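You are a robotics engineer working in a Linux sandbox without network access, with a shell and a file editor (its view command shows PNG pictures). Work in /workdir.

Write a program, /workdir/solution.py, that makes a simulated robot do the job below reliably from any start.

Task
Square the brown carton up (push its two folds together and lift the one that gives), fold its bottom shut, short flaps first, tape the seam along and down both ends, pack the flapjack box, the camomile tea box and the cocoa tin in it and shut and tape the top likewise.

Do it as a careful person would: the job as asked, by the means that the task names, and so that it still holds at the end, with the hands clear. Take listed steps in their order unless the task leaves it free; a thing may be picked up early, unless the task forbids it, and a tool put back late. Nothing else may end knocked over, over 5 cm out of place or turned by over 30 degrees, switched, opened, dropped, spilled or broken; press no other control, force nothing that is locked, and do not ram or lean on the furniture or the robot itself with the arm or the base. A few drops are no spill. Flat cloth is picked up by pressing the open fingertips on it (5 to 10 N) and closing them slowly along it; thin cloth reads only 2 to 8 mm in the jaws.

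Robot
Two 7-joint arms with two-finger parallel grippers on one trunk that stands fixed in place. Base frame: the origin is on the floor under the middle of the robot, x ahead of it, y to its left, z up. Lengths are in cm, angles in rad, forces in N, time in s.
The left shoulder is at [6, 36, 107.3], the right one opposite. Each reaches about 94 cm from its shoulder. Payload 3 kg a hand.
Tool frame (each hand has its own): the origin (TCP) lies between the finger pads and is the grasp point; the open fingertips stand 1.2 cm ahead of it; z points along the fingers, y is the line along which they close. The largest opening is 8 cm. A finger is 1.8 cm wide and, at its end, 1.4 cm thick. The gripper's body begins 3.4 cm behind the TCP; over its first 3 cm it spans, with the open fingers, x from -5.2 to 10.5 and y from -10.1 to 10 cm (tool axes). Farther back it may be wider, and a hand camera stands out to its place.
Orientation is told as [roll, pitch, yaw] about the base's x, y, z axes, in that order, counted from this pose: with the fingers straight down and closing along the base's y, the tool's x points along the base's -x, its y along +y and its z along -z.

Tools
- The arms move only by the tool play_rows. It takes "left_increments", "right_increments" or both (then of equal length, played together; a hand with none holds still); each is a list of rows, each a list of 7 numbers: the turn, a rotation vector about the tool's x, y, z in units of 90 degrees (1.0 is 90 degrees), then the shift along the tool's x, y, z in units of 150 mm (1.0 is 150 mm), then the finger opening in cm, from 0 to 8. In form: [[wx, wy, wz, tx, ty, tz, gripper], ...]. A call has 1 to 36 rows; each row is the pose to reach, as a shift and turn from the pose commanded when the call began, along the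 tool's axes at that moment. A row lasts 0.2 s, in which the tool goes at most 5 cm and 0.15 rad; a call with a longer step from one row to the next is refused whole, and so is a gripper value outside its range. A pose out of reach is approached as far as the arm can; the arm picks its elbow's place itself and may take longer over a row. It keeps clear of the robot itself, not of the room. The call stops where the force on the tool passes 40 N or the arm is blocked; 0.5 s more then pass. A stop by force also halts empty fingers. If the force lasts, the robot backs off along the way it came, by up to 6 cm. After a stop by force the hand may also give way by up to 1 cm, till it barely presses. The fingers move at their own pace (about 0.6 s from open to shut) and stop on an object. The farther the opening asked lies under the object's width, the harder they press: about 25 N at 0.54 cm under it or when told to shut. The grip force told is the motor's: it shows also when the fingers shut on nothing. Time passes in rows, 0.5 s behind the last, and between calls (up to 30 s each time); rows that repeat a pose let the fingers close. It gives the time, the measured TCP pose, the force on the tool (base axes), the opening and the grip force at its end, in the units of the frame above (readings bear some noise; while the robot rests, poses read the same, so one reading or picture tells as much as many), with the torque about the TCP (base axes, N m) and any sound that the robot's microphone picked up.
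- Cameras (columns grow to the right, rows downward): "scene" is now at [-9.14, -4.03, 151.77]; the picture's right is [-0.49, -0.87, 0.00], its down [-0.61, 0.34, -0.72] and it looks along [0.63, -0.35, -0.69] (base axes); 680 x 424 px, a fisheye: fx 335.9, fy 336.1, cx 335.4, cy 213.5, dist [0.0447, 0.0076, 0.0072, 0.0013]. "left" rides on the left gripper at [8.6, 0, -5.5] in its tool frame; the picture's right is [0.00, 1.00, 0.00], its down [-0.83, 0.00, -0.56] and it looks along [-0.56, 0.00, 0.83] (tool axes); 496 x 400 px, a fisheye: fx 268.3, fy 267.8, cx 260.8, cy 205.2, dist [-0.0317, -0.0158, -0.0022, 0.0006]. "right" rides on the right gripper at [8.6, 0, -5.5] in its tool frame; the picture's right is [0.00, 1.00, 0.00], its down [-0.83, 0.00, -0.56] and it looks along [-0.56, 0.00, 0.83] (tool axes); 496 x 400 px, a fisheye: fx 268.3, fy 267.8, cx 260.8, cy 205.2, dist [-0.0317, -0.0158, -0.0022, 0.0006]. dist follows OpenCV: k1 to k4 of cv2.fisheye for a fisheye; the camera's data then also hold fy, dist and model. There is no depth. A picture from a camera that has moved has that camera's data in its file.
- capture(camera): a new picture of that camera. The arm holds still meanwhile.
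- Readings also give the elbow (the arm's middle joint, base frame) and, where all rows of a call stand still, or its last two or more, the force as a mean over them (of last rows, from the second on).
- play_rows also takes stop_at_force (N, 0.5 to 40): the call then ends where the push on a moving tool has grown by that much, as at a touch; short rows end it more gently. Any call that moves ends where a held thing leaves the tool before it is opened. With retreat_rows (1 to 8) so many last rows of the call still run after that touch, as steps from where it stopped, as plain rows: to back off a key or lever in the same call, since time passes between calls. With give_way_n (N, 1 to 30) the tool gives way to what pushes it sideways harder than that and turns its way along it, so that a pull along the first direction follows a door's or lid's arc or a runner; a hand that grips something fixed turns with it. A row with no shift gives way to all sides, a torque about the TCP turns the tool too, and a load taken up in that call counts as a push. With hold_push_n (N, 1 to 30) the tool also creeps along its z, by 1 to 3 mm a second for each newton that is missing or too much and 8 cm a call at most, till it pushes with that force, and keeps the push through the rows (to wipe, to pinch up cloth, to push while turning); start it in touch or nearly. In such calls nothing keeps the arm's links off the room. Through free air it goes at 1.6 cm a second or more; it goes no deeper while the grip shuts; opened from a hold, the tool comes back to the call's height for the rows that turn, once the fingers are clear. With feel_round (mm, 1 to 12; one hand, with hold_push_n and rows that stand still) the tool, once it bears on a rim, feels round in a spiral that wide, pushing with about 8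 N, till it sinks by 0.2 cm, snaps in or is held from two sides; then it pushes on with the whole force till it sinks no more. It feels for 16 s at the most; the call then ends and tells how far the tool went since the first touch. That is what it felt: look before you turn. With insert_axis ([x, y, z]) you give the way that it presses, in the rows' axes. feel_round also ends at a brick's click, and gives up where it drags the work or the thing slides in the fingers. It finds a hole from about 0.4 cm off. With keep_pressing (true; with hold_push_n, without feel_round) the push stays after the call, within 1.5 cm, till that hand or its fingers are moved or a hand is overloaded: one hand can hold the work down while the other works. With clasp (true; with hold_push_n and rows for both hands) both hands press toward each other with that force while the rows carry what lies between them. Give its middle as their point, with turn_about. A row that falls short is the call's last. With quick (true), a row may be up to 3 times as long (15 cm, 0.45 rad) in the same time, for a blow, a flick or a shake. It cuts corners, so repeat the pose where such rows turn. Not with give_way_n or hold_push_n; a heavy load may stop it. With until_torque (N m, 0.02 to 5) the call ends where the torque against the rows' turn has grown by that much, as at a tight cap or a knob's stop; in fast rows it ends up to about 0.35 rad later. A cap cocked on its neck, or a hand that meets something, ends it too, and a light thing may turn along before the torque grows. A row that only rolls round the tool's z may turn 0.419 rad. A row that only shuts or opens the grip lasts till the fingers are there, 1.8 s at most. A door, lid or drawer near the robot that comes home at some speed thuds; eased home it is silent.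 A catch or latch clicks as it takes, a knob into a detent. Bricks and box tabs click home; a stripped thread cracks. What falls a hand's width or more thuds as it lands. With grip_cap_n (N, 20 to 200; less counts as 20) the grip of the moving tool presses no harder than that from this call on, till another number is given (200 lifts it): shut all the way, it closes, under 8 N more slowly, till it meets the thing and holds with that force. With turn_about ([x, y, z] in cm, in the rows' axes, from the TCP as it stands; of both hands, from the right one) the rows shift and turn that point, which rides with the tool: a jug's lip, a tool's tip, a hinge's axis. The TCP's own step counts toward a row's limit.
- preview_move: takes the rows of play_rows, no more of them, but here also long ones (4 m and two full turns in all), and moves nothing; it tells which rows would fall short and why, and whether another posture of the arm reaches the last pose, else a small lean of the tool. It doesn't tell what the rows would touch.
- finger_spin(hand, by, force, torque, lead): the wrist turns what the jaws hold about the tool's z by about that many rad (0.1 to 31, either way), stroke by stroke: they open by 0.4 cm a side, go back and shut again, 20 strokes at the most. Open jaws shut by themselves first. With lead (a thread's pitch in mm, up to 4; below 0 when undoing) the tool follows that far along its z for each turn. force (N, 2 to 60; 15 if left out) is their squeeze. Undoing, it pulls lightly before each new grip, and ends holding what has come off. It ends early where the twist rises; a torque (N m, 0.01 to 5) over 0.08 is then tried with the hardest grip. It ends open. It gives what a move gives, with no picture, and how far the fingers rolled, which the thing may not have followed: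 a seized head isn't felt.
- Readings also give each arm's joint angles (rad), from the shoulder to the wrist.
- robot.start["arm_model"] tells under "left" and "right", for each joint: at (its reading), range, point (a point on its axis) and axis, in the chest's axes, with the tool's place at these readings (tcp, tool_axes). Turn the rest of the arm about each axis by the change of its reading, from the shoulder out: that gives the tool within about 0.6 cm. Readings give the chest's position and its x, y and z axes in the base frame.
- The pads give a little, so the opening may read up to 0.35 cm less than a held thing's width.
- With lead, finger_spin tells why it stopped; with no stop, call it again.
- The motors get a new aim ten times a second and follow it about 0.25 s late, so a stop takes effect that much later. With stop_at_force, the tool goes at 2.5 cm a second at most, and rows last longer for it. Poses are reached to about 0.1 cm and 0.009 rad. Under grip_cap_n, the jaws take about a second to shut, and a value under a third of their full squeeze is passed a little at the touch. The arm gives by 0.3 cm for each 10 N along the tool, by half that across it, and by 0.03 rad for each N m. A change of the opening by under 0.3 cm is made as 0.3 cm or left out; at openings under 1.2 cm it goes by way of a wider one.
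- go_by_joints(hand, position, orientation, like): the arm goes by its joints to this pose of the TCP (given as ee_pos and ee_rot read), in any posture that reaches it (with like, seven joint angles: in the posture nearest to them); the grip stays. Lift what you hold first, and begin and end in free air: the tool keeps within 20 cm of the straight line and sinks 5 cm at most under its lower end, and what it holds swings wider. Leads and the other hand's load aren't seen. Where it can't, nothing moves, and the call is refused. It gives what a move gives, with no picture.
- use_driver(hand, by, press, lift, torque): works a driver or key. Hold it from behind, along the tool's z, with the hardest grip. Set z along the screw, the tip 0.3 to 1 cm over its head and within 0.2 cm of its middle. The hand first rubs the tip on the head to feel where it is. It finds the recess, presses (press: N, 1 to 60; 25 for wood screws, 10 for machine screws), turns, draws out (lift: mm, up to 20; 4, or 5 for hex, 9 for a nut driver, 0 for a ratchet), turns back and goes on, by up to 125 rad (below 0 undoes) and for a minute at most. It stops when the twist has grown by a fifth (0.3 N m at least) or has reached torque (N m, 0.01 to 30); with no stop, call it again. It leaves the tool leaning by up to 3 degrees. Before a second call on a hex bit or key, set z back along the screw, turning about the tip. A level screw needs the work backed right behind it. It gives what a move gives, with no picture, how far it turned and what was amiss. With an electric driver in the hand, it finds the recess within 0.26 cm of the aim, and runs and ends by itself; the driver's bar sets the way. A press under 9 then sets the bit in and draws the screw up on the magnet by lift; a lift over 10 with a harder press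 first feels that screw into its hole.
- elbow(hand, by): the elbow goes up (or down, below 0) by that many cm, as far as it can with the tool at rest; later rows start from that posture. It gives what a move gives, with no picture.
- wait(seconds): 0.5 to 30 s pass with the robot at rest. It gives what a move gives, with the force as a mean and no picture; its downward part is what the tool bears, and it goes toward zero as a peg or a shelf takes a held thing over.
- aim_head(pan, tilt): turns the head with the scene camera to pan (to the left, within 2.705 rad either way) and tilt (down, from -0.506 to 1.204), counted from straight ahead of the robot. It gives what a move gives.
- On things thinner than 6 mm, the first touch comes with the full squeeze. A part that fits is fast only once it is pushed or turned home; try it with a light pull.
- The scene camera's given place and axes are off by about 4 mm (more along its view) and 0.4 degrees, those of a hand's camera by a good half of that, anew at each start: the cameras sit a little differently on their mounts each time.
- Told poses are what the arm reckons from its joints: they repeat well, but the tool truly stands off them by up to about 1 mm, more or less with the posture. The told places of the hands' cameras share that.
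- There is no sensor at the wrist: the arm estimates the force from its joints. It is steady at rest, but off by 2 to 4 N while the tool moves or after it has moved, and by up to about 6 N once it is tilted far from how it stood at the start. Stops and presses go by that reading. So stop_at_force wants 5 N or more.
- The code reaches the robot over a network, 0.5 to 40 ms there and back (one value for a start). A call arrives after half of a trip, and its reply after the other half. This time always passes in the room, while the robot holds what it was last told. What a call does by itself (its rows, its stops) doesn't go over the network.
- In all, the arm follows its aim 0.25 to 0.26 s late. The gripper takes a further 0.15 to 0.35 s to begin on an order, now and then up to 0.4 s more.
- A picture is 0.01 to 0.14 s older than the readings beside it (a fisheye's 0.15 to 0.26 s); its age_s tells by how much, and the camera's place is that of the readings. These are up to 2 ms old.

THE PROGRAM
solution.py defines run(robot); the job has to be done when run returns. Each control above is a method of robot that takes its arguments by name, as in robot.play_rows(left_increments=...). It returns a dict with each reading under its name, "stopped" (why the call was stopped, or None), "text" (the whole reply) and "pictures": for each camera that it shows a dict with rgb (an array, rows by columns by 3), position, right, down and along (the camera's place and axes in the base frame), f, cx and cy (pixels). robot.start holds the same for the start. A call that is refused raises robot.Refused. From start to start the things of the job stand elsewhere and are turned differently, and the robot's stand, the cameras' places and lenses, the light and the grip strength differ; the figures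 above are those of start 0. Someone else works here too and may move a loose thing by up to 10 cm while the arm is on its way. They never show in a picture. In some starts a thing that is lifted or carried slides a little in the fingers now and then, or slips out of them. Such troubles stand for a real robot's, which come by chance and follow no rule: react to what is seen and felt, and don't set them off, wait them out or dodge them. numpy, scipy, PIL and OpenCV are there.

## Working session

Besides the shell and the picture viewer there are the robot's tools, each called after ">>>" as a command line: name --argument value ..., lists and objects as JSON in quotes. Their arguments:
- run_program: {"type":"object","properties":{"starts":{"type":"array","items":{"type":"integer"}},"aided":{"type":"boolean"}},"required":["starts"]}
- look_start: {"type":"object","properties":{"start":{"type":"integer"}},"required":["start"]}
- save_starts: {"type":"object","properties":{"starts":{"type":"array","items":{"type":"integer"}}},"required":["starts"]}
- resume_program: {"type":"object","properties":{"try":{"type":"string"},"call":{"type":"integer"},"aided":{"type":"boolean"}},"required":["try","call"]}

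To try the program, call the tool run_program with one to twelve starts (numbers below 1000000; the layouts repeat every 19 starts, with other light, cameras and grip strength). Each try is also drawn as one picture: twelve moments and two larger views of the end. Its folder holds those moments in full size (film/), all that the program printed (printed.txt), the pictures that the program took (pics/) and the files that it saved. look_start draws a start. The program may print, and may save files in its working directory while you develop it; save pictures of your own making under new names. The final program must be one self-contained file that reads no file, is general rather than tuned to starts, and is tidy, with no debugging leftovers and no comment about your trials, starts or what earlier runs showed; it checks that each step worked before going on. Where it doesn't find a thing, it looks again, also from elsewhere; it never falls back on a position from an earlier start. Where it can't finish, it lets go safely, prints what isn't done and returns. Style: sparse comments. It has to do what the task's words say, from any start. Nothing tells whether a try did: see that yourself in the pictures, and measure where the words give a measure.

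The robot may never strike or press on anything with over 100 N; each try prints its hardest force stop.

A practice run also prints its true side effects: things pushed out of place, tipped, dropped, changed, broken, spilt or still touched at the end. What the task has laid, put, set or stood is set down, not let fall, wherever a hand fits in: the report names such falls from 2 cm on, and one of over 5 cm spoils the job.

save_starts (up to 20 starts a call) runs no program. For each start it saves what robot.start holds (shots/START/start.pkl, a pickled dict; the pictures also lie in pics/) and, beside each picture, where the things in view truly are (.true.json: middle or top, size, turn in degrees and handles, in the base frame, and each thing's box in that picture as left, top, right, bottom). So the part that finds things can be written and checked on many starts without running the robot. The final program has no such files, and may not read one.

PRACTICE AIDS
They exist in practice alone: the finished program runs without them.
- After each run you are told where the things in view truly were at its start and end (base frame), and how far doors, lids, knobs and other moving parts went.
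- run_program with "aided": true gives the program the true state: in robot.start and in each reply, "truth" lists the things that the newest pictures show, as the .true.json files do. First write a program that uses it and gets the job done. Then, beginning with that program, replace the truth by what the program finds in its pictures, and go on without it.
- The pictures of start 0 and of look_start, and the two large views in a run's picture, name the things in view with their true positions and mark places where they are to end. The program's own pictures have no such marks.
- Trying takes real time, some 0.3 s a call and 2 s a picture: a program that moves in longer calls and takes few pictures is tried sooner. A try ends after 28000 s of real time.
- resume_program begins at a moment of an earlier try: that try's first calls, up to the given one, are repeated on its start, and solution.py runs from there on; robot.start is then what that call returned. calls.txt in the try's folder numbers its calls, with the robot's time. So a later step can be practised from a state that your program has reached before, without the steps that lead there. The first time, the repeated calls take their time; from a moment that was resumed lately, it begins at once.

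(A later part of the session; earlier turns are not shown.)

>>> run_program --starts '[3,4,7,8,9,10,11,12]' --aided true

```text
start 3: the program ran to its end; ended at 1165 s after 529 calls; force stops 0; side effects: welcome gun on the floor; flapjack box was let fall 3 cm into its place; picture: runs/068_start3/film.png
truly, at the start (base frame, cm): brown carton middle [72.8, -25.9, 74.2], turned -74.0 degrees; flapjack box middle [68.9, 16.9, 76.1], turned 23.0 degrees; brown carton inside top [68.1, -27.3, 81.8], turned -74.0 degrees; camomile tea box middle [71.8, -5.4, 76.4], turned 74.0 degrees; cocoa tin middle [60.9, -2.8, 76.8], turned -109.0 degrees; brown carton front bottom flap middle [63.8, -28.5, 74.2], turned to 0.0 degrees (shut 90.0, open 0.0); brown carton left bottom flap middle [63.2, -25.0, 74.8], turned to 0.0 degrees (shut 90.0, open 0.0); brown carton back bottom flap middle [68.0, -42.9, 75.1], turned to 0.0 degrees (shut 90.0, open 0.0); brown carton left wall middle [71.9, -22.5, 74.8], turned to 2.0 degrees (shut 90.0, open 0.0); brown carton back wall middle [77.0, -40.3, 75.1], turned to 178.0 degrees (shut 90.0, open 0.0)
truly, at the end (base frame, cm): brown carton middle [58.6, -9.1, 79.7], turned 148.0 degrees; camomile tea box middle [62.7, -2.6, 80.9], turned 59.0 degrees; brown carton back top flap middle [64.1, 1.0, 85.3], turned to 90.2 degrees (shut 90.0, open 0.0); brown carton right top flap middle [56.1, 1.6, 84.9], turned to 89.9 degrees (shut 90.0, open 0.0); brown carton back wall middle [66.1, 4.3, 79.7], turned to 92.6 degrees (shut 90.0, open 0.0); brown carton left top flap middle [68.5, -6.4, 84.9], turned to 89.9 degrees (shut 90.0, open 0.0); brown carton front top flap middle [60.6, -5.9, 85.3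], turned to 90.2 degrees (shut 90.0, open 0.0); brown carton right wall middle [52.8, 3.5, 79.7], turned to 87.4 degrees (shut 90.0, open 0.0); brown carton left wall middle [71.8, -8.3, 79.7], turned to 87.4 degrees (shut 90.0, open 0.0); carton leaflet middle [104.6, -20.9, 87.3], turned -79.0 degrees
truly, parts that move: brown carton front bottom flap turns from 90 (shut) to 0 (open) degrees: 0 at the start, -1.7 to 90.3 on the way, 90 at the end; brown carton left bottom flap turns from 90 (shut) to 0 (open) degrees: 0 at the start, 0 to 109.8 on the way, 89.7 at the end; brown carton back bottom flap turns from 90 (shut) to 0 (open) degrees: 0 at the start, -5.4 to 90.3 on the way, 90 at the end; brown carton left wall turns from 90 (shut) to 0 (open) degrees: 2 at the start, 2 to 91.3 on the way, 87.4 at the end; brown carton back wall turns from 90 (shut) to 0 (open) degrees: 178 at the start, 88.7 to 178 on the way, 92.6 at the end; brown carton back top flap turns from 90 (shut) to 0 (open) degrees: 0 at the start, -113.3 to 90.3 on the way, 90.2 at the end; brown carton left top flap turns from 90 (shut) to 0 (open) degrees: 0 at the start, -0.3 to 114.9 on the way, 89.9 at the end; brown carton front top flap turns from 90 (shut) to 0 (open) degrees: 0 at the start, -114.4 to 90.3 on the way, 90.2 at the end
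drop fet 0.58 [67.7, -27.7, 78.9] 143.0 90
172 Trouble: drop
drop fet 0.34 [59.1, -31.8, 78.9] 163.0 90
414 Trouble: drop
drop lay 0.69 None None None
499 Trouble: drop
510 Trouble: the tape gun is not to be seen
519 Trouble: the tape gun is not to be seen
528 Trouble: the tape gun is not to be seen
529 FAILED shut and tape the top

start 4: the program crashed; ended at 411 s after 195 calls; force stops 0; side effects: welcome carton back bottom is still touched; welcome carton front bottom is still touched; picture: runs/068_start4/film.png
truly, at the start (base frame, cm): brown carton middle [70.1, -21.3, 74.2], turned -75.0 degrees; flapjack box middle [58.6, 4.1, 76.1], turned 122.0 degrees; brown carton inside top [65.3, -22.6, 81.8], turned -75.0 degrees; camomile tea box middle [78.7, 17.1, 76.4], turned 166.0 degrees; cocoa tin middle [69.6, 1.6, 76.8], turned 38.0 degrees; brown carton front bottom flap middle [61.1, -23.7, 74.2], turned to 0.0 degrees (shut 90.0, open 0.0); brown carton back bottom flap middle [64.9, -38.2, 75.1], turned to 0.0 degrees (shut 90.0, open 0.0); brown carton left bottom flap middle [60.5, -20.2, 74.8], turned to 0.0 degrees (shut 90.0, open 0.0); brown carton left wall middle [69.2, -17.9, 74.8], turned to 2.0 degrees (shut 90.0, open 0.0); brown carton back wall middle [74.0, -35.8, 75.1], turned to 178.0 degrees (shut 90.0, open 0.0)
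truly, at the end (base frame, cm): brown carton middle [58.9, -9.3, 87.1], turned -35.0 degrees; flapjack box middle [56.0, 32.8, 76.1], turned 90.0 degrees; brown carton inside top [63.3, -3.0, 92.1], turned -35.0 degrees; camomile tea box middle [74.9, 32.8, 76.4], turned 90.0 degrees; cocoa tin middle [65.5, 32.8, 76.8], turned 8.0 degrees; brown carton left bottom flap middle [57.5, 0.9, 92.3], turned to 90.0 degrees (shut 90.0, open 0.0); brown carton left wall middle [54.4, 3.2, 87.1], turned to 87.6 degrees (shut 90.0, open 0.0); brown carton front bottom flap middle [61.1, -6.2, 92.7], turned to 90.3 degrees (shut 90.0, open 0.0); brown carton back bottom flap middle [66.1, -0.2, 92.7], turned to 90.3 degrees (shut 90.0, open 0.0); brown carton back wall middle [68.2, 2.9, 87.1], turned to 92.4 degrees (shut 90.0, open 0.0); brown carton left top flap middle [54.4, 3.2, 78.1], turned to 0.0 degrees (shut 90.0, open 0.0); brown carton right bottom flap middle [69.7, -7.3, 92.3], turned to 90.0 degrees (shut 90.0, open 0.0); red tape gun middle [79.0, -37.9, 76.7], turned -60.0 degrees; brown carton front top flap middle [59.0, -9.3, 77.8], turned to 0.2 degrees (shut 90.0, open 0.0); brown carton back top flap middle [68.2, 2.9, 77.8], turned to 0.5 degrees (shut 90.0, open 0.0); brown carton right wall middle [72.8, -9.6, 87.1], turned to 87.6 degrees (shut 90.0, open 0.0)
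truly, parts that move: brown carton front bottom flap turns from 90 (shut) to 0 (open) degrees: 0 at the start, -1.4 to 90.3 on the way, 90.3 at the end; brown carton back bottom flap turns from 90 (shut) to 0 (open) degrees: 0 at the start, -5 to 90.3 on the way, 90.3 at the end; brown carton left bottom flap turns from 90 (shut) to 0 (open) degrees: 0 at the start, 0 to 112.4 on the way, 90 at the end; brown carton left wall turns from 90 (shut) to 0 (open) degrees: 2 at the start, 2 to 91.2 on the way, 87.6 at the end; brown carton back wall turns from 90 (shut) to 0 (open) degrees: 178 at the start, 88.8 to 178 on the way, 92.4 at the end; brown carton back top flap turns from 90 (shut) to 0 (open) degrees: 0 at the start, -0.4 to 1.7 on the way, 0.5 at the end; brown carton left top flap turns from 90 (shut) to 0 (open) degrees: 0 at the start, 0 to 0 on the way, 0 at the end; stapler arm turns from 0 (shut) to 9 (open) degrees: -0 at the start, -0 to -0 on the way, -0 at the end
drop fet 0.17 [64.4, -37.8, 78.9] -101.0 90
172 Trouble: drop
Traceback (most recent call last):
  File "solution.py", line 1758, in run
    step(); break
    ~~~~^^
  File "solution.py", line 1605, in <lambda>
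    ('shut and tape the bottom', lambda: self.seal(BOTTOM_UP)),
                                         ~~~~~~~~~^^^^^^^^^^^
  File "solution.py", line 1426, in seal
    self.run_tape(self.fetch_gun(stance))
                  ~~~~~~~~~~~~~~^^^^^^^^
  File "solution.py", line 1350, in fetch_gun
    self.take_gun()
    ~~~~~~~~~~~~~^^
  File "solution.py", line 1315, in take_gun
    A, gun = self.arms, self.bring_gun(GUN_READY)
                        ~~~~~~~~~~~~~~^^^^^^^^^^^
  File "solution.py", line 1299, in bring_gun
    gun = self.see_gun(None if self.awkward(gun) else pose)
  File "solution.py", line 1210, in see_gun
    gun = self.eyes.gun(self.view('right'))
  File "solution.py", line 1713, in g
    t0 = time.process_time(); out = f(self, *a, **k); extra = ''
                                    ~^^^^^^^^^^^^^^^
  File "solution.py", line 677, in gun
    fits.append((*gun_shape(tilt, rise).locate([view], places, range(-180, 180, 10), 2), tilt, rise))
                  ~~~~~~~~~~~~~~~~~~~~~~~~~~~~^^^^^^^^^^^^^^^^^^^^^^^^^^^^^^^^^^^^^^^^^
  File "solution.py", line 545, in locate
    scores = np.array([self.scores(views, places, y, 3.0, np.ptp(places, axis=0).max() > 25) for y in yaws])
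                       ~~~~~~~~~~~^^^^^^^^^^^^^^^^^^^^^^^^^^^^^^^^^^^^^^^^^^^^^^^^^^^^^^^^^^
  File "solution.py", line 528, in scores
    edges, colours = self.evidence(views, places, yaw, blur, from_above)
                     ~~~~~~~~~~~~~^^^^^^^^^^^^^^^^^^^^^^^^^^^^^^^^^^^^^^
  File "solution.py", line 519, in evidence
    found = view.sample(view.edges[blur], places[:, None] + points)
  File "solution.py", line 418, in sample
    return cv2.remap(layer, pixels.reshape(-1, *pixels.shape[-2:]), None, cv2.INTER_LINEAR)
                            ~~~~~~~~~~~~~~^^^^^^^^^^^^^^^^^^^^^^^^
ValueError: cannot reshape array of size 0 into shape (0,2)

start 7: the program ran to its end; ended at 878 s after 408 calls; force stops 4, the hardest at 49 N; side effects: none; picture: runs/068_start7/film.png
truly, at the start (base frame, cm): flapjack box middle [62.6, 9.3, 76.1], turned 64.0 degrees; brown carton inside top [69.1, -18.2, 81.8], turned -111.0 degrees; camomile tea box middle [77.1, 1.4, 76.4], turned 166.0 degrees; cocoa tin middle [51.3, 10.5, 76.8], turned 155.0 degrees; brown carton back bottom flap middle [59.6, -30.5, 75.1], turned to 0.0 degrees (shut 90.0, open 0.0); brown carton front bottom flap middle [65.0, -16.6, 74.2], turned to 0.0 degrees (shut 90.0, open 0.0); brown carton left bottom flap middle [66.6, -13.4, 74.8], turned to 0.0 degrees (shut 90.0, open 0.0); brown carton back wall middle [68.3, -33.9, 75.1], turned to 178.0 degrees (shut 90.0, open 0.0); brown carton left wall middle [75.0, -16.7, 74.8], turned to 2.0 degrees (shut 90.0, open 0.0); brown carton back top flap middle [77.1, -37.3, 75.1], turned to 0.0 degrees (shut 90.0, open 0.0); brown carton front top flap middle [82.5, -23.4, 74.2], turned to 0.0 degrees (shut 90.0, open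 0.0); brown carton left top flap middle [83.4, -19.9, 74.8], turned to 0.0 degrees (shut 90.0, open 0.0)
truly, at the end (base frame, cm): brown carton middle [47.1, 4.3, 80.3], turned 153.0 degrees; flapjack box middle [50.0, 11.5, 76.7], turned 64.0 degrees; camomile tea box middle [50.8, 11.3, 81.2], turned 64.0 degrees; cocoa tin middle [44.2, 16.2, 77.7], turned 41.0 degrees; brown carton left top flap middle [60.3, 6.6, 89.0], turned to 1.3 degrees (shut 90.0, open 0.0); brown carton front top flap middle [47.1, 4.2, 89.6], turned to -6.0 degrees (shut 90.0, open 0.0); brown carton left wall middle [60.3, 6.3, 80.0], turned to 87.4 degrees (shut 90.0, open 0.0); brown carton back top flap middle [53.5, 18.4, 89.1], turned to 4.0 degrees (shut 90.0, open 0.0); brown carton left bottom flap middle [56.7, 7.7, 74.8], turned to 89.6 degrees (shut 90.0, open 0.0); brown carton right top flap middle [40.4, 16.6, 89.0], turned to 0.2 degrees (shut 90.0, open 0.0); brown carton back wall middle [53.4, 18.3, 79.7], turned to 92.6 degrees (shut 90.0, open 0.0); brown carton front bottom flap middle [48.7, 7.5, 74.4], turned to 88.0 degrees (shut 90.0, open 0.0); brown carton back bottom flap middle [51.6, 14.7, 74.2], turned to 88.0 degrees (shut 90.0, open 0.0); brown carton right wall middle [40.3, 16.4, 80.0], turned to 87.4 degrees (shut 90.0, open 0.0); brown carton right bottom flap middle [43.7, 14.6, 74.8], turned to 89.6 degrees (shut 90.0, open 0.0)
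truly, parts that move: brown carton back bottom flap turns from 90 (shut) to 0 (open) degrees: 0 at the start, -5.2 to 90.2 on the way, 88 at the end; brown carton front bottom flap turns from 90 (shut) to 0 (open) degrees: 0 at the start, -1.4 to 90.3 on the way, 88 at the end; brown carton left bottom flap turns from 90 (shut) to 0 (open) degrees: 0 at the start, 0 to 110.9 on the way, 89.6 at the end; brown carton back wall turns from 90 (shut) to 0 (open) degrees: 178 at the start, 88.7 to 178 on the way, 92.6 at the end; brown carton left wall turns from 90 (shut) to 0 (open) degrees: 2 at the start, 2 to 91.3 on the way, 87.4 at the end; brown carton back top flap turns from 90 (shut) to 0 (open) degrees: 0 at the start, -115.8 to 27.3 on the way, 4 at the end; brown carton front top flap turns from 90 (shut) to 0 (open) degrees: 0 at the start, -120.9 to 18 on the way, -6 at the end; brown carton left top flap turns from 90 (shut) to 0 (open) degrees: 0 at the start, -0.7 to 2.4 on the way, 1.3 at the end
drop fet 0.95 None None None
175 Trouble: drop
376 Trouble: stopped in row 16 (right hand): the force on the tool passed its limit at 47 N (t
386 Trouble: stopped in row 15 (right hand): the force on the tool passed its limit at 49 N (t
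396 Trouble: stopped in row 15 (right hand): the force on the tool passed its limit at 46 N (t
406 Trouble: stopped in row 16 (right hand): the force on the tool passed its limit at 45 N (t
408 FAILED shut and tape the top

start 8: the program ran to its end; ended at 886 s after 403 calls; force stops 0; side effects: welcome gun on the floor; picture: runs/068_start8/film.png
truly, at the start (base frame, cm): brown carton middle [62.4, -13.0, 74.2], turned -86.0 degrees; flapjack box middle [73.8, 20.5, 76.1], turned -177.0 degrees; brown carton inside top [57.5, -13.4, 81.8], turned -86.0 degrees; camomile tea box middle [82.0, 0.7, 76.4], turned 142.0 degrees; cocoa tin middle [67.7, 6.4, 76.8], turned -36.0 degrees; brown carton back bottom flap middle [54.0, -28.6, 75.1], turned to 0.0 degrees (shut 90.0, open 0.0); brown carton front bottom flap middle [53.1, -13.7, 74.2], turned to 0.0 degrees (shut 90.0, open 0.0); brown carton back wall middle [63.4, -28.0, 75.1], turned to 178.0 degrees (shut 90.0, open 0.0); brown carton left bottom flap middle [53.2, -10.1, 74.8], turned to 0.0 degrees (shut 90.0, open 0.0); brown carton left wall middle [62.2, -9.5, 74.8], turned to 2.0 degrees (shut 90.0, open 0.0); brown carton back top flap middle [72.8, -27.4, 75.1], turned to 0.0 degrees (shut 90.0, open 0.0); brown carton left top flap middle [71.2, -8.9, 74.8], turned to 0.0 degrees (shut 90.0, open 0.0); brown carton front top flap middle [71.8, -12.4, 74.2], turned to 0.0 degrees (shut 90.0, open 0.0)
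truly, at the end (base frame, cm): flapjack box middle [78.3, 33.1, 76.1], turned 90.0 degrees; camomile tea box middle [59.5, 33.2, 76.4], turned 90.0 degrees; cocoa tin middle [68.9, 33.3, 76.8], turned -66.0 degrees
truly, parts that move: brown carton back bottom flap turns from 90 (shut) to 0 (open) degrees: 0 at the start, -5.8 to 90.3 on the way, 90.2 at the end; brown carton front bottom flap turns from 90 (shut) to 0 (open) degrees: 0 at the start, -1.5 to 90.3 on the way, 90.2 at the end; brown carton back wall turns from 90 (shut) to 0 (open) degrees: 178 at the start, 89 to 178 on the way, 92.6 at the end; brown carton left bottom flap turns from 90 (shut) to 0 (open) degrees: 0 at the start, 0 to 110.9 on the way, 89.9 at the end; brown carton left wall turns from 90 (shut) to 0 (open) degrees: 2 at the start, 2 to 91 on the way, 87.4 at the end; brown carton back top flap turns from 90 (shut) to 0 (open) degrees: 0 at the start, -0.1 to 2.2 on the way, 0 at the end; brown carton left top flap turns from 90 (shut) to 0 (open) degrees: 0 at the start, 0 to 0 on the way, 0 at the end; brown carton front top flap turns from 90 (shut) to 0 (open) degrees: 0 at the start, -1.4 to 3.4 on the way, 0.6 at the end
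drop fet 0.71 None None None
165 Trouble: drop
216 Trouble: the roller missed the carton
drop fet 0.69 [67.3, -35.0, 76.7] 125.0 176
306 Trouble: drop
drop lay 0.52 None None None
383 Trouble: drop
394 Trouble: the tape gun is not to be seen
402 Trouble: the tape gun is not to be seen
403 FAILED shut and tape the bottom

start 9: the program crashed; ended at 1299 s after 593 calls; force stops 0; side effects: flapjack box was let fall 3 cm into its place; picture: runs/068_start9/film.png
truly, at the start (base frame, cm): brown carton middle [62.1, -14.0, 74.2], turned -63.0 degrees; flapjack box middle [66.4, 19.0, 76.1], turned -92.0 degrees; brown carton inside top [57.7, -16.2, 81.8], turned -63.0 degrees; camomile tea box middle [84.0, 7.3, 76.4], turned -19.0 degrees; cocoa tin middle [60.7, 6.6, 76.8], turned -69.0 degrees; brown carton back bottom flap middle [60.5, -31.6, 75.1], turned to 0.0 degrees (shut 90.0, open 0.0); brown carton back wall middle [68.9, -27.3, 75.1], turned to 178.0 degrees (shut 90.0, open 0.0); brown carton front bottom flap middle [53.8, -18.2, 74.2], turned to 0.0 degrees (shut 90.0, open 0.0); brown carton back top flap middle [77.3, -23.1, 75.1], turned to 0.0 degrees (shut 90.0, open 0.0); brown carton left bottom flap middle [52.5, -14.9, 74.8], turned to 0.0 degrees (shut 90.0, open 0.0); brown carton left wall middle [60.5, -10.8, 74.8], turned to 2.0 degrees (shut 90.0, open 0.0); brown carton front top flap middle [70.5, -9.7, 74.2], turned to 0.0 degrees (shut 90.0, open 0.0); brown carton left top flap middle [68.6, -6.8, 74.8], turned to 0.0 degrees (shut 90.0, open 0.0); red tape gun middle [81.3, -53.6, 76.9], turned 1.0 degrees
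truly, at the end (base frame, cm): brown carton middle [61.3, -8.6, 79.7], turned 159.0 degrees; camomile tea box middle [63.9, -2.1, 80.9], turned -112.0 degrees; brown carton back top flap middle [64.7, 2.4, 85.5], turned to 87.2 degrees (shut 90.0, open 0.0); brown carton right top flap middle [56.8, 1.4, 84.9], turned to 89.6 degrees (shut 90.0, open 0.0); brown carton front top flap middle [62.6, -5.1, 85.5], turned to 86.8 degrees (shut 90.0, open 0.0); brown carton left top flap middle [70.5, -4.1, 84.9], turned to 89.6 degrees (shut 90.0, open 0.0); red tape gun middle [51.9, -32.2, 76.7], turned 79.0 degrees; brown carton back wall middle [66.1, 6.0, 79.7], turned to 92.6 degrees (shut 90.0, open 0.0); brown carton right wall middle [53.2, 2.6, 79.7], turned to 87.4 degrees (shut 90.0, open 0.0); brown carton left wall middle [74.1, -5.3, 79.7], turned to 87.4 degrees (shut 90.0, open 0.0)
truly, parts that move: brown carton back bottom flap turns from 90 (shut) to 0 (open) degrees: 0 at the start, -5.4 to 90.3 on the way, 90 at the end; brown carton back wall turns from 90 (shut) to 0 (open) degrees: 178 at the start, 88.8 to 178 on the way, 92.6 at the end; brown carton front bottom flap turns from 90 (shut) to 0 (open) degrees: 0 at the start, -1.4 to 90.3 on the way, 90 at the end; brown carton back top flap turns from 90 (shut) to 0 (open) degrees: 0 at the start, -114.1 to 90.3 on the way, 87.2 at the end; brown carton left bottom flap turns from 90 (shut) to 0 (open) degrees: 0 at the start, 0 to 110.6 on the way, 89.7 at the end; brown carton left wall turns from 90 (shut) to 0 (open) degrees: 2 at the start, 2 to 91.2 on the way, 87.4 at the end; brown carton front top flap turns from 90 (shut) to 0 (open) degrees: 0 at the start, -115 to 90.3 on the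 way, 86.8 at the end; brown carton left top flap turns from 90 (shut) to 0 (open) degrees: 0 at the start, -0.7 to 113.2 on the way, 89.6 at the end
24 Trouble: a thing slipped out of the left hand
37 Trouble: a thing slipped out of the left hand
drop fet 0.43 [60.8, -29.5, 78.9] 143.0 90
181 Trouble: drop
332 Trouble: a thing slipped out of the left hand
352 Trouble: the left hand missed its hold
drop fet 0.90 [81.2, -19.4, 85.7] 153.0 89
466 Trouble: drop
drop lay 0.83 [51.9, -32.2, 76.7] 79.0 176
581 Trouble: drop
Traceback (most recent call last):
  File "solution.py", line 1758, in run
    step(); break
    ~~~~^^
  File "solution.py", line 1608, in <lambda>
    ('shut and tape the top', lambda: self.seal(UPRIGHT)),
                                      ~~~~~~~~~^^^^^^^^^
  File "solution.py", line 1421, in seal
    self.bring_gun(GUN_READY)
    ~~~~~~~~~~~~~~^^^^^^^^^^^
  File "solution.py", line 1299, in bring_gun
    gun = self.see_gun(None if self.awkward(gun) else pose)
  File "solution.py", line 1210, in see_gun
    gun = self.eyes.gun(self.view('right'))
  File "solution.py", line 1713, in g
    t0 = time.process_time(); out = f(self, *a, **k); extra = ''
                                    ~^^^^^^^^^^^^^^^
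  File "solution.py", line 677, in gun
    fits.append((*gun_shape(tilt, rise).locate([view], places, range(-180, 180, 10), 2), tilt, rise))
                  ~~~~~~~~~~~~~~~~~~~~~~~~~~~~^^^^^^^^^^^^^^^^^^^^^^^^^^^^^^^^^^^^^^^^^
  File "solution.py", line 549, in locate
    fits.append(self.polish(views, places[j], yaws[i], rounds, len(yaws) > 1))
                ~~~~~~~~~~~^^^^^^^^^^^^^^^^^^^^^^^^^^^^^^^^^^^^^^^^^^^^^^^^^^
  File "solution.py", line 536, in polish
    scores = np.array([self.scores(views, places, y, blur) for y in yaws])
                       ~~~~~~~~~~~^^^^^^^^^^^^^^^^^^^^^^^^
  File "solution.py", line 528, in scores
    edges, colours = self.evidence(views, places, yaw, blur, from_above)
                     ~~~~~~~~~~~~~^^^^^^^^^^^^^^^^^^^^^^^^^^^^^^^^^^^^^^
  File "solution.py", line 519, in evidence
    found = view.sample(view.edges[blur], places[:, None] + points)
  File "solution.py", line 418, in sample
    return cv2.remap(layer, pixels.reshape(-1, *pixels.shape[-2:]), None, cv2.INTER_LINEAR)
                            ~~~~~~~~~~~~~~^^^^^^^^^^^^^^^^^^^^^^^^
ValueError: cannot reshape array of size 0 into shape (0,2)

start 10: the program ran to its end; ended at 942 s after 450 calls; force stops 0; side effects: none; picture: runs/068_start10/film.png
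truly, at the start (base frame, cm): brown carton middle [65.6, -16.6, 74.2], turned -49.0 degrees; flapjack box middle [65.9, 16.4, 76.1], turned -119.0 degrees; brown carton inside top [61.9, -19.8, 81.8], turned -49.0 degrees; camomile tea box middle [84.3, 19.2, 76.4], turned 94.0 degrees; cocoa tin middle [54.3, 3.8, 76.8], turned -53.0 degrees; brown carton front bottom flap middle [58.5, -22.7, 74.2], turned to 0.0 degrees (shut 90.0, open 0.0); brown carton left bottom flap middle [56.5, -19.8, 74.8], turned to 0.0 degrees (shut 90.0, open 0.0); brown carton back bottom flap middle [68.3, -34.1, 75.1], turned to 0.0 degrees (shut 90.0, open 0.0); brown carton left wall middle [63.3, -13.9, 74.8], turned to 2.0 degrees (shut 90.0, open 0.0); brown carton back wall middle [75.4, -28.0, 75.1], turned to 178.0 degrees (shut 90.0, open 0.0); brown carton left top flap middle [70.2, -8.1, 74.8], turned to 0.0 degrees (shut 90.0, open 0.0); brown carton front top flap middle [72.7, -10.5, 74.2], turned to 0.0 degrees (shut 90.0, open 0.0); brown carton back top flap middle [82.5, -21.8, 75.1], turned to 0.0 degrees (shut 90.0, open 0.0); red tape gun middle [70.5, -53.4, 76.9], turned 2.0 degrees
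truly, at the end (base frame, cm): brown carton middle [71.7, 8.2, 87.1], turned 18.0 degrees; flapjack box middle [65.5, 32.8, 76.1], turned -90.0 degrees; brown carton inside top [69.4, 15.5, 92.1], turned 18.0 degrees; camomile tea box middle [75.0, 32.9, 76.4], turned 90.0 degrees; cocoa tin middle [56.1, 32.8, 76.8], turned -83.0 degrees; brown carton left bottom flap middle [62.7, 13.2, 92.3], turned to 89.7 degrees (shut 90.0, open 0.0); brown carton back bottom flap middle [68.8, 19.4, 92.7], turned to 89.5 degrees (shut 90.0, open 0.0); brown carton left wall middle [59.0, 12.2, 87.1], turned to 87.4 degrees (shut 90.0, open 0.0); brown carton front bottom flap middle [70.6, 11.9, 92.7], turned to 89.8 degrees (shut 90.0, open 0.0); brown carton back wall middle [67.7, 23.1, 87.1], turned to 92.6 degrees (shut 90.0, open 0.0); brown carton left top flap middle [59.0, 12.2, 78.2], turned to 0.0 degrees (shut 90.0, open 0.0); brown carton right wall middle [80.3, 19.1, 87.1], turned to 87.4 degrees (shut 90.0, open 0.0); brown carton back top flap middle [67.7, 23.0, 77.8], turned to 1.5 degrees (shut 90.0, open 0.0); brown carton front top flap middle [71.7, 8.2, 77.8], turned to -0.5 degrees (shut 90.0, open 0.0); red tape gun middle [67.0, -48.0, 76.9], turned -100.0 degrees
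truly, parts that move: brown carton front bottom flap turns from 90 (shut) to 0 (open) degrees: 0 at the start, -1.5 to 90.3 on the way, 89.8 at the end; brown carton left bottom flap turns from 90 (shut) to 0 (open) degrees: 0 at the start, 0 to 109.3 on the way, 89.7 at the end; brown carton back bottom flap turns from 90 (shut) to 0 (open) degrees: 0 at the start, -5.9 to 90.3 on the way, 89.5 at the end; brown carton left wall turns from 90 (shut) to 0 (open) degrees: 2 at the start, 2 to 90.8 on the way, 87.4 at the end; brown carton back wall turns from 90 (shut) to 0 (open) degrees: 178 at the start, 89.2 to 178 on the way, 92.6 at the end; brown carton left top flap turns from 90 (shut) to 0 (open) degrees: 0 at the start, 0 to 0 on the way, 0 at the end; brown carton front top flap turns from 90 (shut) to 0 (open) degrees: 0 at the start, -2.4 to 2.8 on the way, -0.5 at the end; brown carton back top flap turns from 90 (shut) to 0 (open) degrees: 0 at the start, 0 to 3.5 on the way, 1.5 at the end
41 Trouble: the left hand fell short
48 Trouble: the left hand fell short
55 Trouble: the left hand fell short
drop fet 0.46 [59.9, -29.4, 78.9] 144.0 90
187 Trouble: drop
drop fet 0.87 [89.8, -35.9, 78.9] 112.0 90
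296 Trouble: drop
389 Trouble: the roller missed the carton
drop lay 0.81 [67.3, -10.9, 102.9] 140.0 96
437 Trouble: the carton is not to be made out
443 Trouble: the carton is not to be made out
449 Trouble: the carton is not to be made out
450 FAILED shut and tape the bottom

start 11: the program ran to its end; ended at 531 s after 253 calls; force stops 0; side effects: welcome gun on the floor; picture: runs/068_start11/film.png
truly, at the start (base frame, cm): brown carton middle [71.4, -21.0, 74.2], turned -87.0 degrees; flapjack box middle [63.8, 0.1, 76.1], turned 18.0 degrees; brown carton inside top [66.5, -21.3, 81.8], turned -87.0 degrees; camomile tea box middle [66.4, 20.3, 76.4], turned -8.0 degrees; cocoa tin middle [81.1, -2.2, 76.8], turned 77.0 degrees; brown carton back bottom flap middle [62.8, -36.4, 75.1], turned to 0.0 degrees (shut 90.0, open 0.0); brown carton front bottom flap middle [62.1, -21.5, 74.2], turned to 0.0 degrees (shut 90.0, open 0.0); brown carton left bottom flap middle [62.3, -18.0, 74.8], turned to 0.0 degrees (shut 90.0, open 0.0); brown carton back wall middle [72.1, -36.0, 75.1], turned to 178.0 degrees (shut 90.0, open 0.0); brown carton left wall middle [71.3, -17.5, 74.8], turned to 2.0 degrees (shut 90.0, open 0.0); brown carton back top flap middle [81.5, -35.6, 75.1], turned to 0.0 degrees (shut 90.0, open 0.0); brown carton front top flap middle [80.8, -20.6, 74.2], turned to 0.0 degrees (shut 90.0, open 0.0); brown carton left top flap middle [80.2, -17.1, 74.8], turned to 0.0 degrees (shut 90.0, open 0.0)
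truly, at the end (base frame, cm): brown carton middle [57.8, -3.0, 87.1], turned -47.0 degrees; flapjack box middle [59.3, 32.9, 76.1], turned -90.0 degrees; brown carton inside top [63.4, 2.2, 92.1], turned -47.0 degrees; camomile tea box middle [68.7, 32.8, 76.4], turned -90.0 degrees; cocoa tin middle [78.2, 33.0, 76.8], turned 47.0 degrees; brown carton back bottom flap middle [66.7, 4.3, 92.7], turned to 90.0 degrees (shut 90.0, open 0.0); brown carton right bottom flap middle [68.8, -3.4, 92.3], turned to 89.7 degrees (shut 90.0, open 0.0); brown carton left bottom flap middle [58.5, 7.2, 92.3], turned to 89.7 degrees (shut 90.0, open 0.0); brown carton front bottom flap middle [60.6, -0.4, 92.7], turned to 90.0 degrees (shut 90.0, open 0.0); brown carton back wall middle [69.5, 6.9, 87.1], turned to 92.6 degrees (shut 90.0, open 0.0); brown carton right wall middle [71.3, -6.2, 87.1], turned to 87.4 degrees (shut 90.0, open 0.0); brown carton left wall middle [56.0, 10.2, 87.1], turned to 87.4 degrees (shut 90.0, open 0.0); brown carton back top flap middle [69.4, 6.9, 77.8], turned to 1.4 degrees (shut 90.0, open 0.0); brown carton left top flap middle [56.0, 10.2, 78.2], turned to 0.0 degrees (shut 90.0, open 0.0); brown carton front top flap middle [57.8, -3.0, 77.8], turned to 0.0 degrees (shut 90.0, open 0.0)
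truly, parts that move: brown carton back bottom flap turns from 90 (shut) to 0 (open) degrees: 0 at the start, -6 to 90.3 on the way, 90 at the end; brown carton front bottom flap turns from 90 (shut) to 0 (open) degrees: 0 at the start, -1.4 to 90.3 on the way, 90 at the end; brown carton left bottom flap turns from 90 (shut) to 0 (open) degrees: 0 at the start, 0 to 110.6 on the way, 89.7 at the end; brown carton back wall turns from 90 (shut) to 0 (open) degrees: 178 at the start, 89.4 to 178 on the way, 92.6 at the end; brown carton left wall turns from 90 (shut) to 0 (open) degrees: 2 at the start, 2 to 90.6 on the way, 87.4 at the end; brown carton back top flap turns from 90 (shut) to 0 (open) degrees: 0 at the start, 0 to 4 on the way, 1.4 at the end; brown carton front top flap turns from 90 (shut) to 0 (open) degrees: 0 at the start, -1.6 to 3.3 on the way, 0 at the end; brown carton left top flap turns from 90 (shut) to 0 (open) degrees: 0 at the start, 0 to 0 on the way, 0 at the end
drop fet 0.39 [63.4, -22.0, 76.9] -172.0 0
172 Trouble: drop
234 Trouble: the roller missed the carton
241 Trouble: the right hand fell short
246 Trouble: the right hand fell short
251 Trouble: the right hand fell short
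253 FAILED shut and tape the bottom

start 12: the program ran to its end; ended at 1221 s after 615 calls; force stops 0; side effects: flapjack box was let fall 3 cm into its place; picture: runs/068_start12/film.png
truly, at the start (base frame, cm): brown carton middle [70.3, -23.4, 74.2], turned -65.0 degrees; flapjack box middle [79.1, 17.5, 76.1], turned 79.0 degrees; brown carton inside top [65.8, -25.5, 81.8], turned -65.0 degrees; camomile tea box middle [83.0, -2.9, 76.4], turned 4.0 degrees; cocoa tin middle [60.0, 7.1, 76.8], turned 84.0 degrees; brown carton front bottom flap middle [61.8, -27.4, 74.2], turned to 0.0 degrees (shut 90.0, open 0.0); brown carton left bottom flap middle [60.7, -24.1, 74.8], turned to 0.0 degrees (shut 90.0, open 0.0); brown carton back bottom flap middle [68.2, -41.0, 75.1], turned to 0.0 degrees (shut 90.0, open 0.0); brown carton left wall middle [68.8, -20.3, 74.8], turned to 2.0 degrees (shut 90.0, open 0.0); brown carton back wall middle [76.6, -37.0, 75.1], turned to 178.0 degrees (shut 90.0, open 0.0)
truly, at the end (base frame, cm): brown carton middle [58.0, -9.6, 79.7], turned 150.0 degrees; camomile tea box middle [61.5, -2.7, 80.9], turned 61.0 degrees; brown carton back top flap middle [63.2, 0.7, 85.3], turned to 90.2 degrees (shut 90.0, open 0.0); brown carton right top flap middle [55.2, 1.0, 84.9], turned to 89.9 degrees (shut 90.0, open 0.0); brown carton back wall middle [65.1, 4.0, 79.7], turned to 92.6 degrees (shut 90.0, open 0.0); brown carton left top flap middle [67.9, -6.6, 84.9], turned to 89.9 degrees (shut 90.0, open 0.0); brown carton front top flap middle [59.9, -6.3, 85.3], turned to 90.2 degrees (shut 90.0, open 0.0); brown carton right wall middle [51.8, 2.7, 79.7], turned to 87.4 degrees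 (shut 90.0, open 0.0); brown carton left wall middle [71.3, -8.3, 79.7], turned to 87.4 degrees (shut 90.0, open 0.0)
truly, parts that move: brown carton front bottom flap turns from 90 (shut) to 0 (open) degrees: 0 at the start, -1.4 to 90.3 on the way, 90 at the end; brown carton left bottom flap turns from 90 (shut) to 0 (open) degrees: 0 at the start, 0 to 112.9 on the way, 89.7 at the end; brown carton back bottom flap turns from 90 (shut) to 0 (open) degrees: 0 at the start, -5.5 to 90.3 on the way, 90 at the end; brown carton left wall turns from 90 (shut) to 0 (open) degrees: 2 at the start, 2 to 91.4 on the way, 87.4 at the end; brown carton back wall turns from 90 (shut) to 0 (open) degrees: 178 at the start, 88.6 to 178 on the way, 92.6 at the end; brown carton back top flap turns from 90 (shut) to 0 (open) degrees: 0 at the start, -114 to 90.3 on the way, 90.2 at the end; brown carton left top flap turns from 90 (shut) to 0 (open) degrees: 0 at the start, 0 to 112.7 on the way, 89.9 at the end; brown carton front top flap turns from 90 (shut) to 0 (open) degrees: 0 at the start, -115.6 to 90.3 on the way, 90.2 at the end
34 Trouble: the left hand fell short
41 Trouble: the left hand fell short
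48 Trouble: the left hand fell short
55 Trouble: the left hand fell short
62 Trouble: the left hand fell short
69 Trouble: the left hand fell short
76 Trouble: the left hand fell short
82 Trouble: the table is not clear
87 Trouble: the left hand fell short
94 Trouble: the left hand fell short
100 Trouble: the left hand fell short
107 Trouble: the left hand fell short
drop fet 0.60 [66.0, -27.4, 78.9] 138.0 90
258 Trouble: drop
drop fet 0.38 [65.8, -34.4, 78.9] 158.0 90
500 Trouble: drop
drop lay 0.57 None None None
585 Trouble: drop
596 Trouble: the tape gun is not to be seen
605 Trouble: the tape gun is not to be seen
614 Trouble: the tape gun is not to be seen
615 FAILED shut and tape the top
```

```bash
cd /workdir
echo "## 7"; grep -v "^    grip" runs/068_start7/log.txt | awk '/== 6/{p=1} p' | cut -c1-190 | head -36; echo "## 12";  head -22 runs/068_start12/log.txt | cut -c1-220
```

```text
## 7
== 6 open its top 288
  292 carton 1.14 upright (61.8,-3.1) -28.9 sk86 r-2 l9 f0 n0  | true upright (62.0,-2.9) -28.0 sk87 r-0 l-0 n0 f0 4s
  299 carton 1.09 upright (61.9,-2.7) -28.2 sk88 r-51 l-56 f0 n2  | true upright (62.0,-2.6) -28.0 sk87 r-61 l-58 n0 f0 4s
== 7 pack the three things 299
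  303 carton 1.12 upright (62.1,-2.8) -27.6 sk88 r-51 l-57 f0 n4  | true upright (62.0,-2.6) -28.0 sk87 r-61 l-58 n0 f0 3s
  307 item 0.78 coco (56.1,32.9) 0 h5.6  | true coco (56.1,33.1) 94 h5.6 
  319 packed 0.54 coco (55.3,1.5) 0 h5.6  
  323 carton 1.06 upright (62.1,-2.7) -28.1 sk88 r-51 l-56 f0 n2  | true upright (62.0,-2.7) -28.0 sk87 r-61 l-58 n0 f-0 4s
  327 item 0.90 flap (65.3,33.2) 90 h4.2  | true flap (65.5,33.3) 90 h4.2 
  338 packed 1.02 flap (61.3,-2.6) 62 h4.2  
  342 carton 1.04 upright (62.1,-2.9) -27.8 sk88 r-51 l-56 f0 n2  | true upright (62.0,-2.7) -28.0 sk87 r-61 l-58 n0 f-0 3s
  346 item 0.85 camo (75.1,33.0) 90 h4.8  | true camo (75.1,33.3) 90 h4.8 
  357 packed 1.35 camo (62.3,-2.9) 62 h4.8  
== 8 raise the top flaps 357
  361 carton 1.04 upright (62.2,-2.9) -28.3 sk87 r-51 l-57 f2 n0  | true upright (62.0,-2.7) -28.0 sk87 r-61 l-58 n0 f-0 4s
  368 carton 1.04 upright (62.1,-2.5) -28.7 sk86 r0 l4 f0 n3  | true upright (62.1,-2.6) -28.0 sk87 r-6 l5 n0 f-0 3s
== 9 shut and tape the top 368
  372 carton 1.04 upright (62.2,-2.9) -30.1 sk86 r0 l3 f-2 n2  | true upright (62.1,-2.6) -28.0 sk87 r-6 l5 n0 f-0 3s
  STOP 375 stopped in row 16 (right hand): the force on the tool passed its limit at 47 N (the readings are from after th
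  at 375 ['run:1758', '<lambda>:1608', 'seal:1425', 'hold_shut:1414', 'fold_short_flaps:1149', 'fold_short_flap:1136'] [0.4 3.  2.1] [-1.4 -0.1  4.2] 7.99 0.46 [ 56.   26.  110.1] [66.3 -9.7
Trouble: stopped in row 16 (right hand): the force on the tool passed its limit at 47 N (the readings are from after the stop); the commanded pose is now the measured one
  382 carton 1.03 upright (59.0,0.6) -28.4 sk87 r3 l0 f4 n-2  | true upright (58.9,1.2) -27.0 sk87 r-6 l4 n0 f1 4s
  STOP 385 stopped in row 15 (right hand): the force on the tool passed its limit at 49 N (the readings are from after th
  at 385 ['run:1758', '<lambda>:1608', 'seal:1425', 'hold_shut:1414', 'fold_short_flaps:1149', 'fold_short_flap:1136'] [-0.8  3.  -0.1] [-1.3 -1.1  3.2] 7.99 0.12 [ 56.  26. 110.] [63.3 -5.9
Trouble: stopped in row 15 (right hand): the force on the tool passed its limit at 49 N (the readings are from after the stop); the commanded pose is now the measured one
  392 carton 0.98 upright (56.4,3.6) -26.8 sk88 r2 l-3 f4 n0  | true upright (56.4,4.4) -27.0 sk87 r-6 l4 n0 f0 3s
  STOP 395 stopped in row 15 (right hand): the force on the tool passed its limit at 46 N (the readings are from after th
  at 395 ['run:1758', '<lambda>:1608', 'seal:1425', 'hold_shut:1414', 'fold_short_flaps:1149', 'fold_short_flap:1136'] [-1.4  2.6 -0.7] [-1.1 -0.4  0.5] 7.99 0.36 [ 56.  26. 110.] [61.  -2.9
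Trouble: stopped in row 15 (right hand): the force on the tool passed its limit at 46 N (the readings are from after the stop); the commanded pose is now the measured one
  402 carton 1.00 upright (53.6,7.6) -28.1 sk86 r4 l3 f-2 n6  | true upright (53.8,7.6) -27.0 sk87 r-6 l4 n0 f2 3s
  STOP 405 stopped in row 16 (right hand): the force on the tool passed its limit at 45 N (the readings are from after th
  at 405 ['run:1758', '<lambda>:1608', 'seal:1425', 'hold_shut:1414', 'fold_short_flaps:1149', 'fold_short_flap:1136'] [ 0.2  1.6 -0.2] [-1.  -1.8  3.6] 7.99 0.86 [ 56.  26. 110.] [57.9  1. 
Trouble: stopped in row 16 (right hand): the force on the tool passed its limit at 45 N (the readings are from after the stop); the commanded pose is now the measured one
FAILED shut and tape the top
## 12
== 0 look round 0
  5 table_edges 0.00 [52.2 39.6]  | true [52.2 39.6] 
  5 flat_carton 1.33 lying (70.0,-24.0) -64.4 sk2   | true lying (70.3,-23.4) -65.0 sk2  
  5 gun 1.13 (74.5,-57.5) -1.3   | true None 
  5 item -1.00 None  | true coco (60.0,7.1) 84 h5.6 
  8 item 0.46 coco (59.6,6.7) 0 h5.6  | true coco (60.0,7.1) 84 h5.6 
  8 item 0.70 flap (78.8,17.4) 79 h4.2  | true flap (79.1,17.5) 79 h4.2 
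  8 item 0.81 camo (82.7,-3.2) 6 h4.8  | true camo (83.0,-2.9) 4 h4.8 
== 1 clear the table 8
  12 item 0.59 flap (79.0,17.6) 79 h4.2  | true flap (79.1,17.5) 79 h4.2 
    grip left 4.6 17.5
  22 item 1.07 coco (60.0,7.1) 0 h5.6  | true coco (60.0,7.1) 84 h5.6 
    grip left 5.38 17.8
  32 item 1.14 camo (82.8,-2.9) 5 h4.8  | true camo (83.0,-2.9) 4 h4.8 
  SHORT 33 ['left hand out of rean: row 11 (row 11: the arm is stretched; short by 0.2 cm and 0.157 rad)']
  at 33 ['clear_table:962', 'park:926', 'take:887', 'go:806', 'travel:222', 'play:1776'] [-0.6  0.7 -0.3] [ 0.6  0.4 -0.7] 7.98 8.0 [79.5 -3.3 88. ] [ 56. -42. 108.]
Trouble: the left hand fell short
  39 item 0.80 camo (82.5,-3.9) 2 h4.8  | true camo (83.0,-2.9) 4 h4.8 
  SHORT 40 ['left hand out of rean: row 2 (row 2: the arm is stretched; short by 0.2 cm and 0.087 rad)']
  at 40 ['clear_table:962', 'park:926', 'take:887', 'go:806', 'travel:222', 'play:1776'] [ 0.8  0.2 -0.6] [ 0.8  1.4 -0.8] 7.98 8.0 [79.3 -3.  92.8] [ 58. -42. 113.]
Trouble: the left hand fell short
  46 item 0.81 camo (82.5,-3.9) 2 h4.8  | true camo (83.0,-2.9) 4 h4.8 
```

```bash
cd /workdir; echo "## 11"; grep -v "^    grip" runs/068_start11/log.txt | awk '/== 4/{p=1} p' | cut -c1-170 | head -50; echo "## 8"; grep -v "^    grip" runs/068_start8/log.txt | awk '/Trouble: drop/{p=1} p' | cut -c1-170 | head -26
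```

```text
## 11
== 4 shut and tape the bottom 106
  110 carton 1.22 bottom up (62.2,-2.9) -29.4 sk84 r2 l-2 f44 n9  | true bottom up (62.3,-3.2) -28.0 sk82 r-0 l-5 n0 f44 4s
  118 carton 1.19 bottom up (62.6,-2.3) -33.3 sk88 r0 l2 f93 n4  | true bottom up (62.7,-2.6) -33.0 sk87 r-0 l-1 n0 f96 3s
  128 carton 1.22 bottom up (62.3,-1.3) -35.3 sk88 r-2 l2 f58 n88  | true bottom up (62.3,-1.4) -34.0 sk87 r-1 l-1 n87 f58 4s
  148 carton 1.19 bottom up (63.9,-1.2) -40.9 sk88 r93 l93 f92 n93  | true bottom up (63.9,-1.5) -40.0 sk88 r90 l90 n90 f90 3s
  153 gun 1.25 (80.1,-61.2) 33.6   | true (79.8,-61.2) 33.0  
  164 gun 1.11 (65.9,-43.9) -99.6   | true (66.4,-43.8) -100.0  
  at 171 ['fetch_gun:1353', 'move:196', 'play:1775'] [-3.7 -0.5 22.6] [ 0.3  1.6 -2.4] 2.45 0.0 [56.1  3.1 93.3] [ 64.  -33.1  99.1]
Trouble: drop
  180 carton 1.16 bottom up (63.8,-1.1) -41.2 sk88 r93 l93 f92 n81  | true bottom up (63.9,-1.5) -40.0 sk88 r90 l90 n90 f90 
  183 gun 1.22 (66.9,-19.7) -171.6   | true None 
  186 gun 1.21 (66.9,-19.8) -171.6   | true None 
  196 gun 1.21 (70.1,-39.3) 129.1   | true (70.2,-40.0) 127.0  
  207 gun 1.06 (65.9,-43.5) -99.4   | true (66.4,-43.4) -100.0  
    14.0,-5.0,-70 d-0.16,-0.23 F-2,-5 T-0.04 w2.18 L7 
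    12.0,-5.0,-70 d0.06,0.06 F1,-6 T-0.07 w2.18 L8 
    12.0,-3.5,-74 d0.07,-0.04 F-0,-6 T-0.23 w2.18 L7 
    12.0,-2.0,-78 d0.00,0.11 F-0,-6 T-0.21 w2.18 L7 
    12.0,-0.1,-82 d-0.01,0.02 F-0,-6 T0.02 w2.18 L7 
    11.2,1.1,0 d-0.18,0.16 F1,-5 T0.10 w2.18 L6 r
    10.6,2.0,2 d-0.14,0.08 F-1,-6 T0.13 w2.18 L6 
    3.0,1.0,2 d0.10,0.19 F0,2 T0.23 w2.18 L1 r
    -4.0,1.0,2 d0.12,0.19 F0,2 T0.28 w2.18 L16 rr
    -10.5,1.0,2 d0.11,0.15 F0,2 T0.16 w2.18 L16 rr
    -12.3,1.1,2 d0.01,0.03 F0,1 T0.33 w2.18 L16 r
    -13.9,-0.3,82 d0.22,0.11 F-1,-0 T-0.64 w2.30 L16 rrr
  at 233 ['run:1758', '<lambda>:1605', 'seal:1426', 'run_tape:1401', 'feel:1375', 'require:24'] [ 0.3  0.5 16.3] [-0.4  3.   0.3] 4.0 2.3 [67.5  4.4 93.6] [42.5 17.6 98.7
Trouble: the roller missed the carton
  SHORT 235 ['right hand out of rean: row 3 (row 3: joint 5 at its end (1 is at the shoulder); short by 1.2 cm and 0.0 rad)']
  SHORT 238 ['right hand out of rean: row 3 (row 3: joint 5 at its end (1 is at the shoulder); short by 0.5 cm and 0.0 rad)']
  SHORT 239 ['right hand out of rean: row 1 (row 1: joint 5 at its end (1 is at the shoulder); short by 2.1 cm and 0.0 rad)']
  SHORT 240 ['right hand out of rean: row 1 (row 1: joint 5 at its end (1 is at the shoulder); short by 2.2 cm and 0.0 rad)']
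  at 240 ['run:1758', '<lambda>:1605', 'seal:1421', 'bring_gun:1296', 'see_gun:1211', 'search:825'] [1.5 1.3 0.1] [-0.2  1.6 -5.1] 5.5 3.78 [68.4  5.6 98.7] [ 40.3  17.  
Trouble: the right hand fell short
  SHORT 243 ['right hand out of rean: row 1 (row 1: joint 5 at its end (1 is at the shoulder); short by 0.7 cm and 0.0 rad)']
  SHORT 244 ['right hand out of rean: row 1 (row 1: joint 5 at its end (1 is at the shoulder); short by 3.5 cm and 0.0 rad)']
  SHORT 245 ['right hand out of rean: row 1 (row 1: joint 5 at its end (1 is at the shoulder); short by 1.0 cm and 0.0 rad)']
  at 245 ['run:1758', '<lambda>:1605', 'seal:1421', 'bring_gun:1296', 'see_gun:1211', 'search:825'] [0.2 0.4 1.1] [-0.7  2.1 -5.2] 7.0 5.32 [ 69.    6.5 101.9] [ 40.4  16
Trouble: the right hand fell short
  SHORT 248 ['right hand out of rean: row 1 (row 1: joint 5 at its end (1 is at the shoulder); short by 0.5 cm and 0.0 rad)']
  SHORT 249 ['right hand out of rean: row 1 (row 1: joint 5 at its end (1 is at the shoulder); short by 2.1 cm and 0.0 rad)']
  SHORT 250 ['right hand out of rean: row 9 (row 9: joint 5, 6 at its end (1 is at the shoulder); short by 0.9 cm and 0.035 rad)']
  at 250 ['run:1758', '<lambda>:1605', 'seal:1421', 'bring_gun:1296', 'see_gun:1211', 'search:825'] [0.5 0.8 0.8] [-1.5  2.1 -1.2] 7.99 7.97 [ 69.2   6.9 102.9] [ 48.8 -1
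Trouble: the right hand fell short
FAILED shut and tape the bottom
## 8
Trouble: drop
  172 carton 1.09 bottom up (63.3,-1.9) -40.6 sk89 r93 l93 f93 n86  | true bottom up (63.6,-1.9) -40.0 sk88 r90 l90 n90 f90 
  175 gun 0.94 (79.6,-11.9) -151.3   | true None 
  178 gun 0.95 (79.6,-11.9) -151.3   | true None 
  188 gun 1.15 (73.2,-32.4) -152.4   | true (73.8,-32.3) -154.0  
  199 gun 1.00 (66.1,-43.3) -99.3   | true (66.3,-43.5) -100.0  
    14.0,-5.0,-70 d0.04,-0.26 F1,-3 T-0.18 w2.20 L8 
    12.7,-5.0,-70 d0.20,-0.03 F6,-3 T-0.31 w2.20 L9 
    12.7,-3.5,-74 d0.14,-0.03 F6,-4 T-0.53 w2.20 L8 
    12.7,-2.0,-78 d0.17,0.05 F5,-4 T-0.32 w2.20 L8 r
    12.7,-0.1,-82 d0.14,0.13 F5,-6 T-0.36 w2.20 L7 r
    11.8,1.1,0 d-0.14,0.06 F3,-4 T-0.04 w2.20 L7 
    11.2,2.0,2 d-0.06,0.11 F2,-4 T-0.21 w2.20 L7 
  at 215 ['run:1758', '<lambda>:1605', 'seal:1426', 'run_tape:1387', 'feel:1375', 'require:24'] [-3.4 -0.6  7.2] [ 3.7 -3.1 -2.4] 2.5 2.2 [55.8  2.7 94.6] [ 74.1 -11.2 11
Trouble: the roller missed the carton
  STOP 218 stopped in row 10 (right hand): the held thing left the tool; the commanded pose is now the measured one
  225 gun 0.57 None  | true None 
  228 gun 0.72 (94.0,-38.1) -168.7 TILT -90  | true None 
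  231 gun 0.59 None  | true None 
  234 gun 0.72 (93.9,-38.1) -167.7 TILT -90  | true None 
  241 gun 0.95 (99.4,-50.4) -125.8 TILT 180  | true None 
  249 gun 0.92 (80.9,-40.9) -126.9 TILT 180  | true None 
  259 gun 0.77 (76.5,-38.5) -128.7 TILT 180  | true (76.6,-38.1) -128.0 TILT 180 
  270 gun 0.64 (66.0,-43.6) -100.5 TILT 180  | true (65.9,-43.6) -100.0 TILT 180 
  283 gun 1.07 (66.0,-43.9) -99.8   | true (66.1,-44.1) -101.0  
  288 carton 1.16 bottom up (63.2,-1.1) -40.4 sk90 r93 l93 f92 n93  | true bottom up (63.6,-0.7) -40.0 sk87 r88 l88 n90 f90 4s
```

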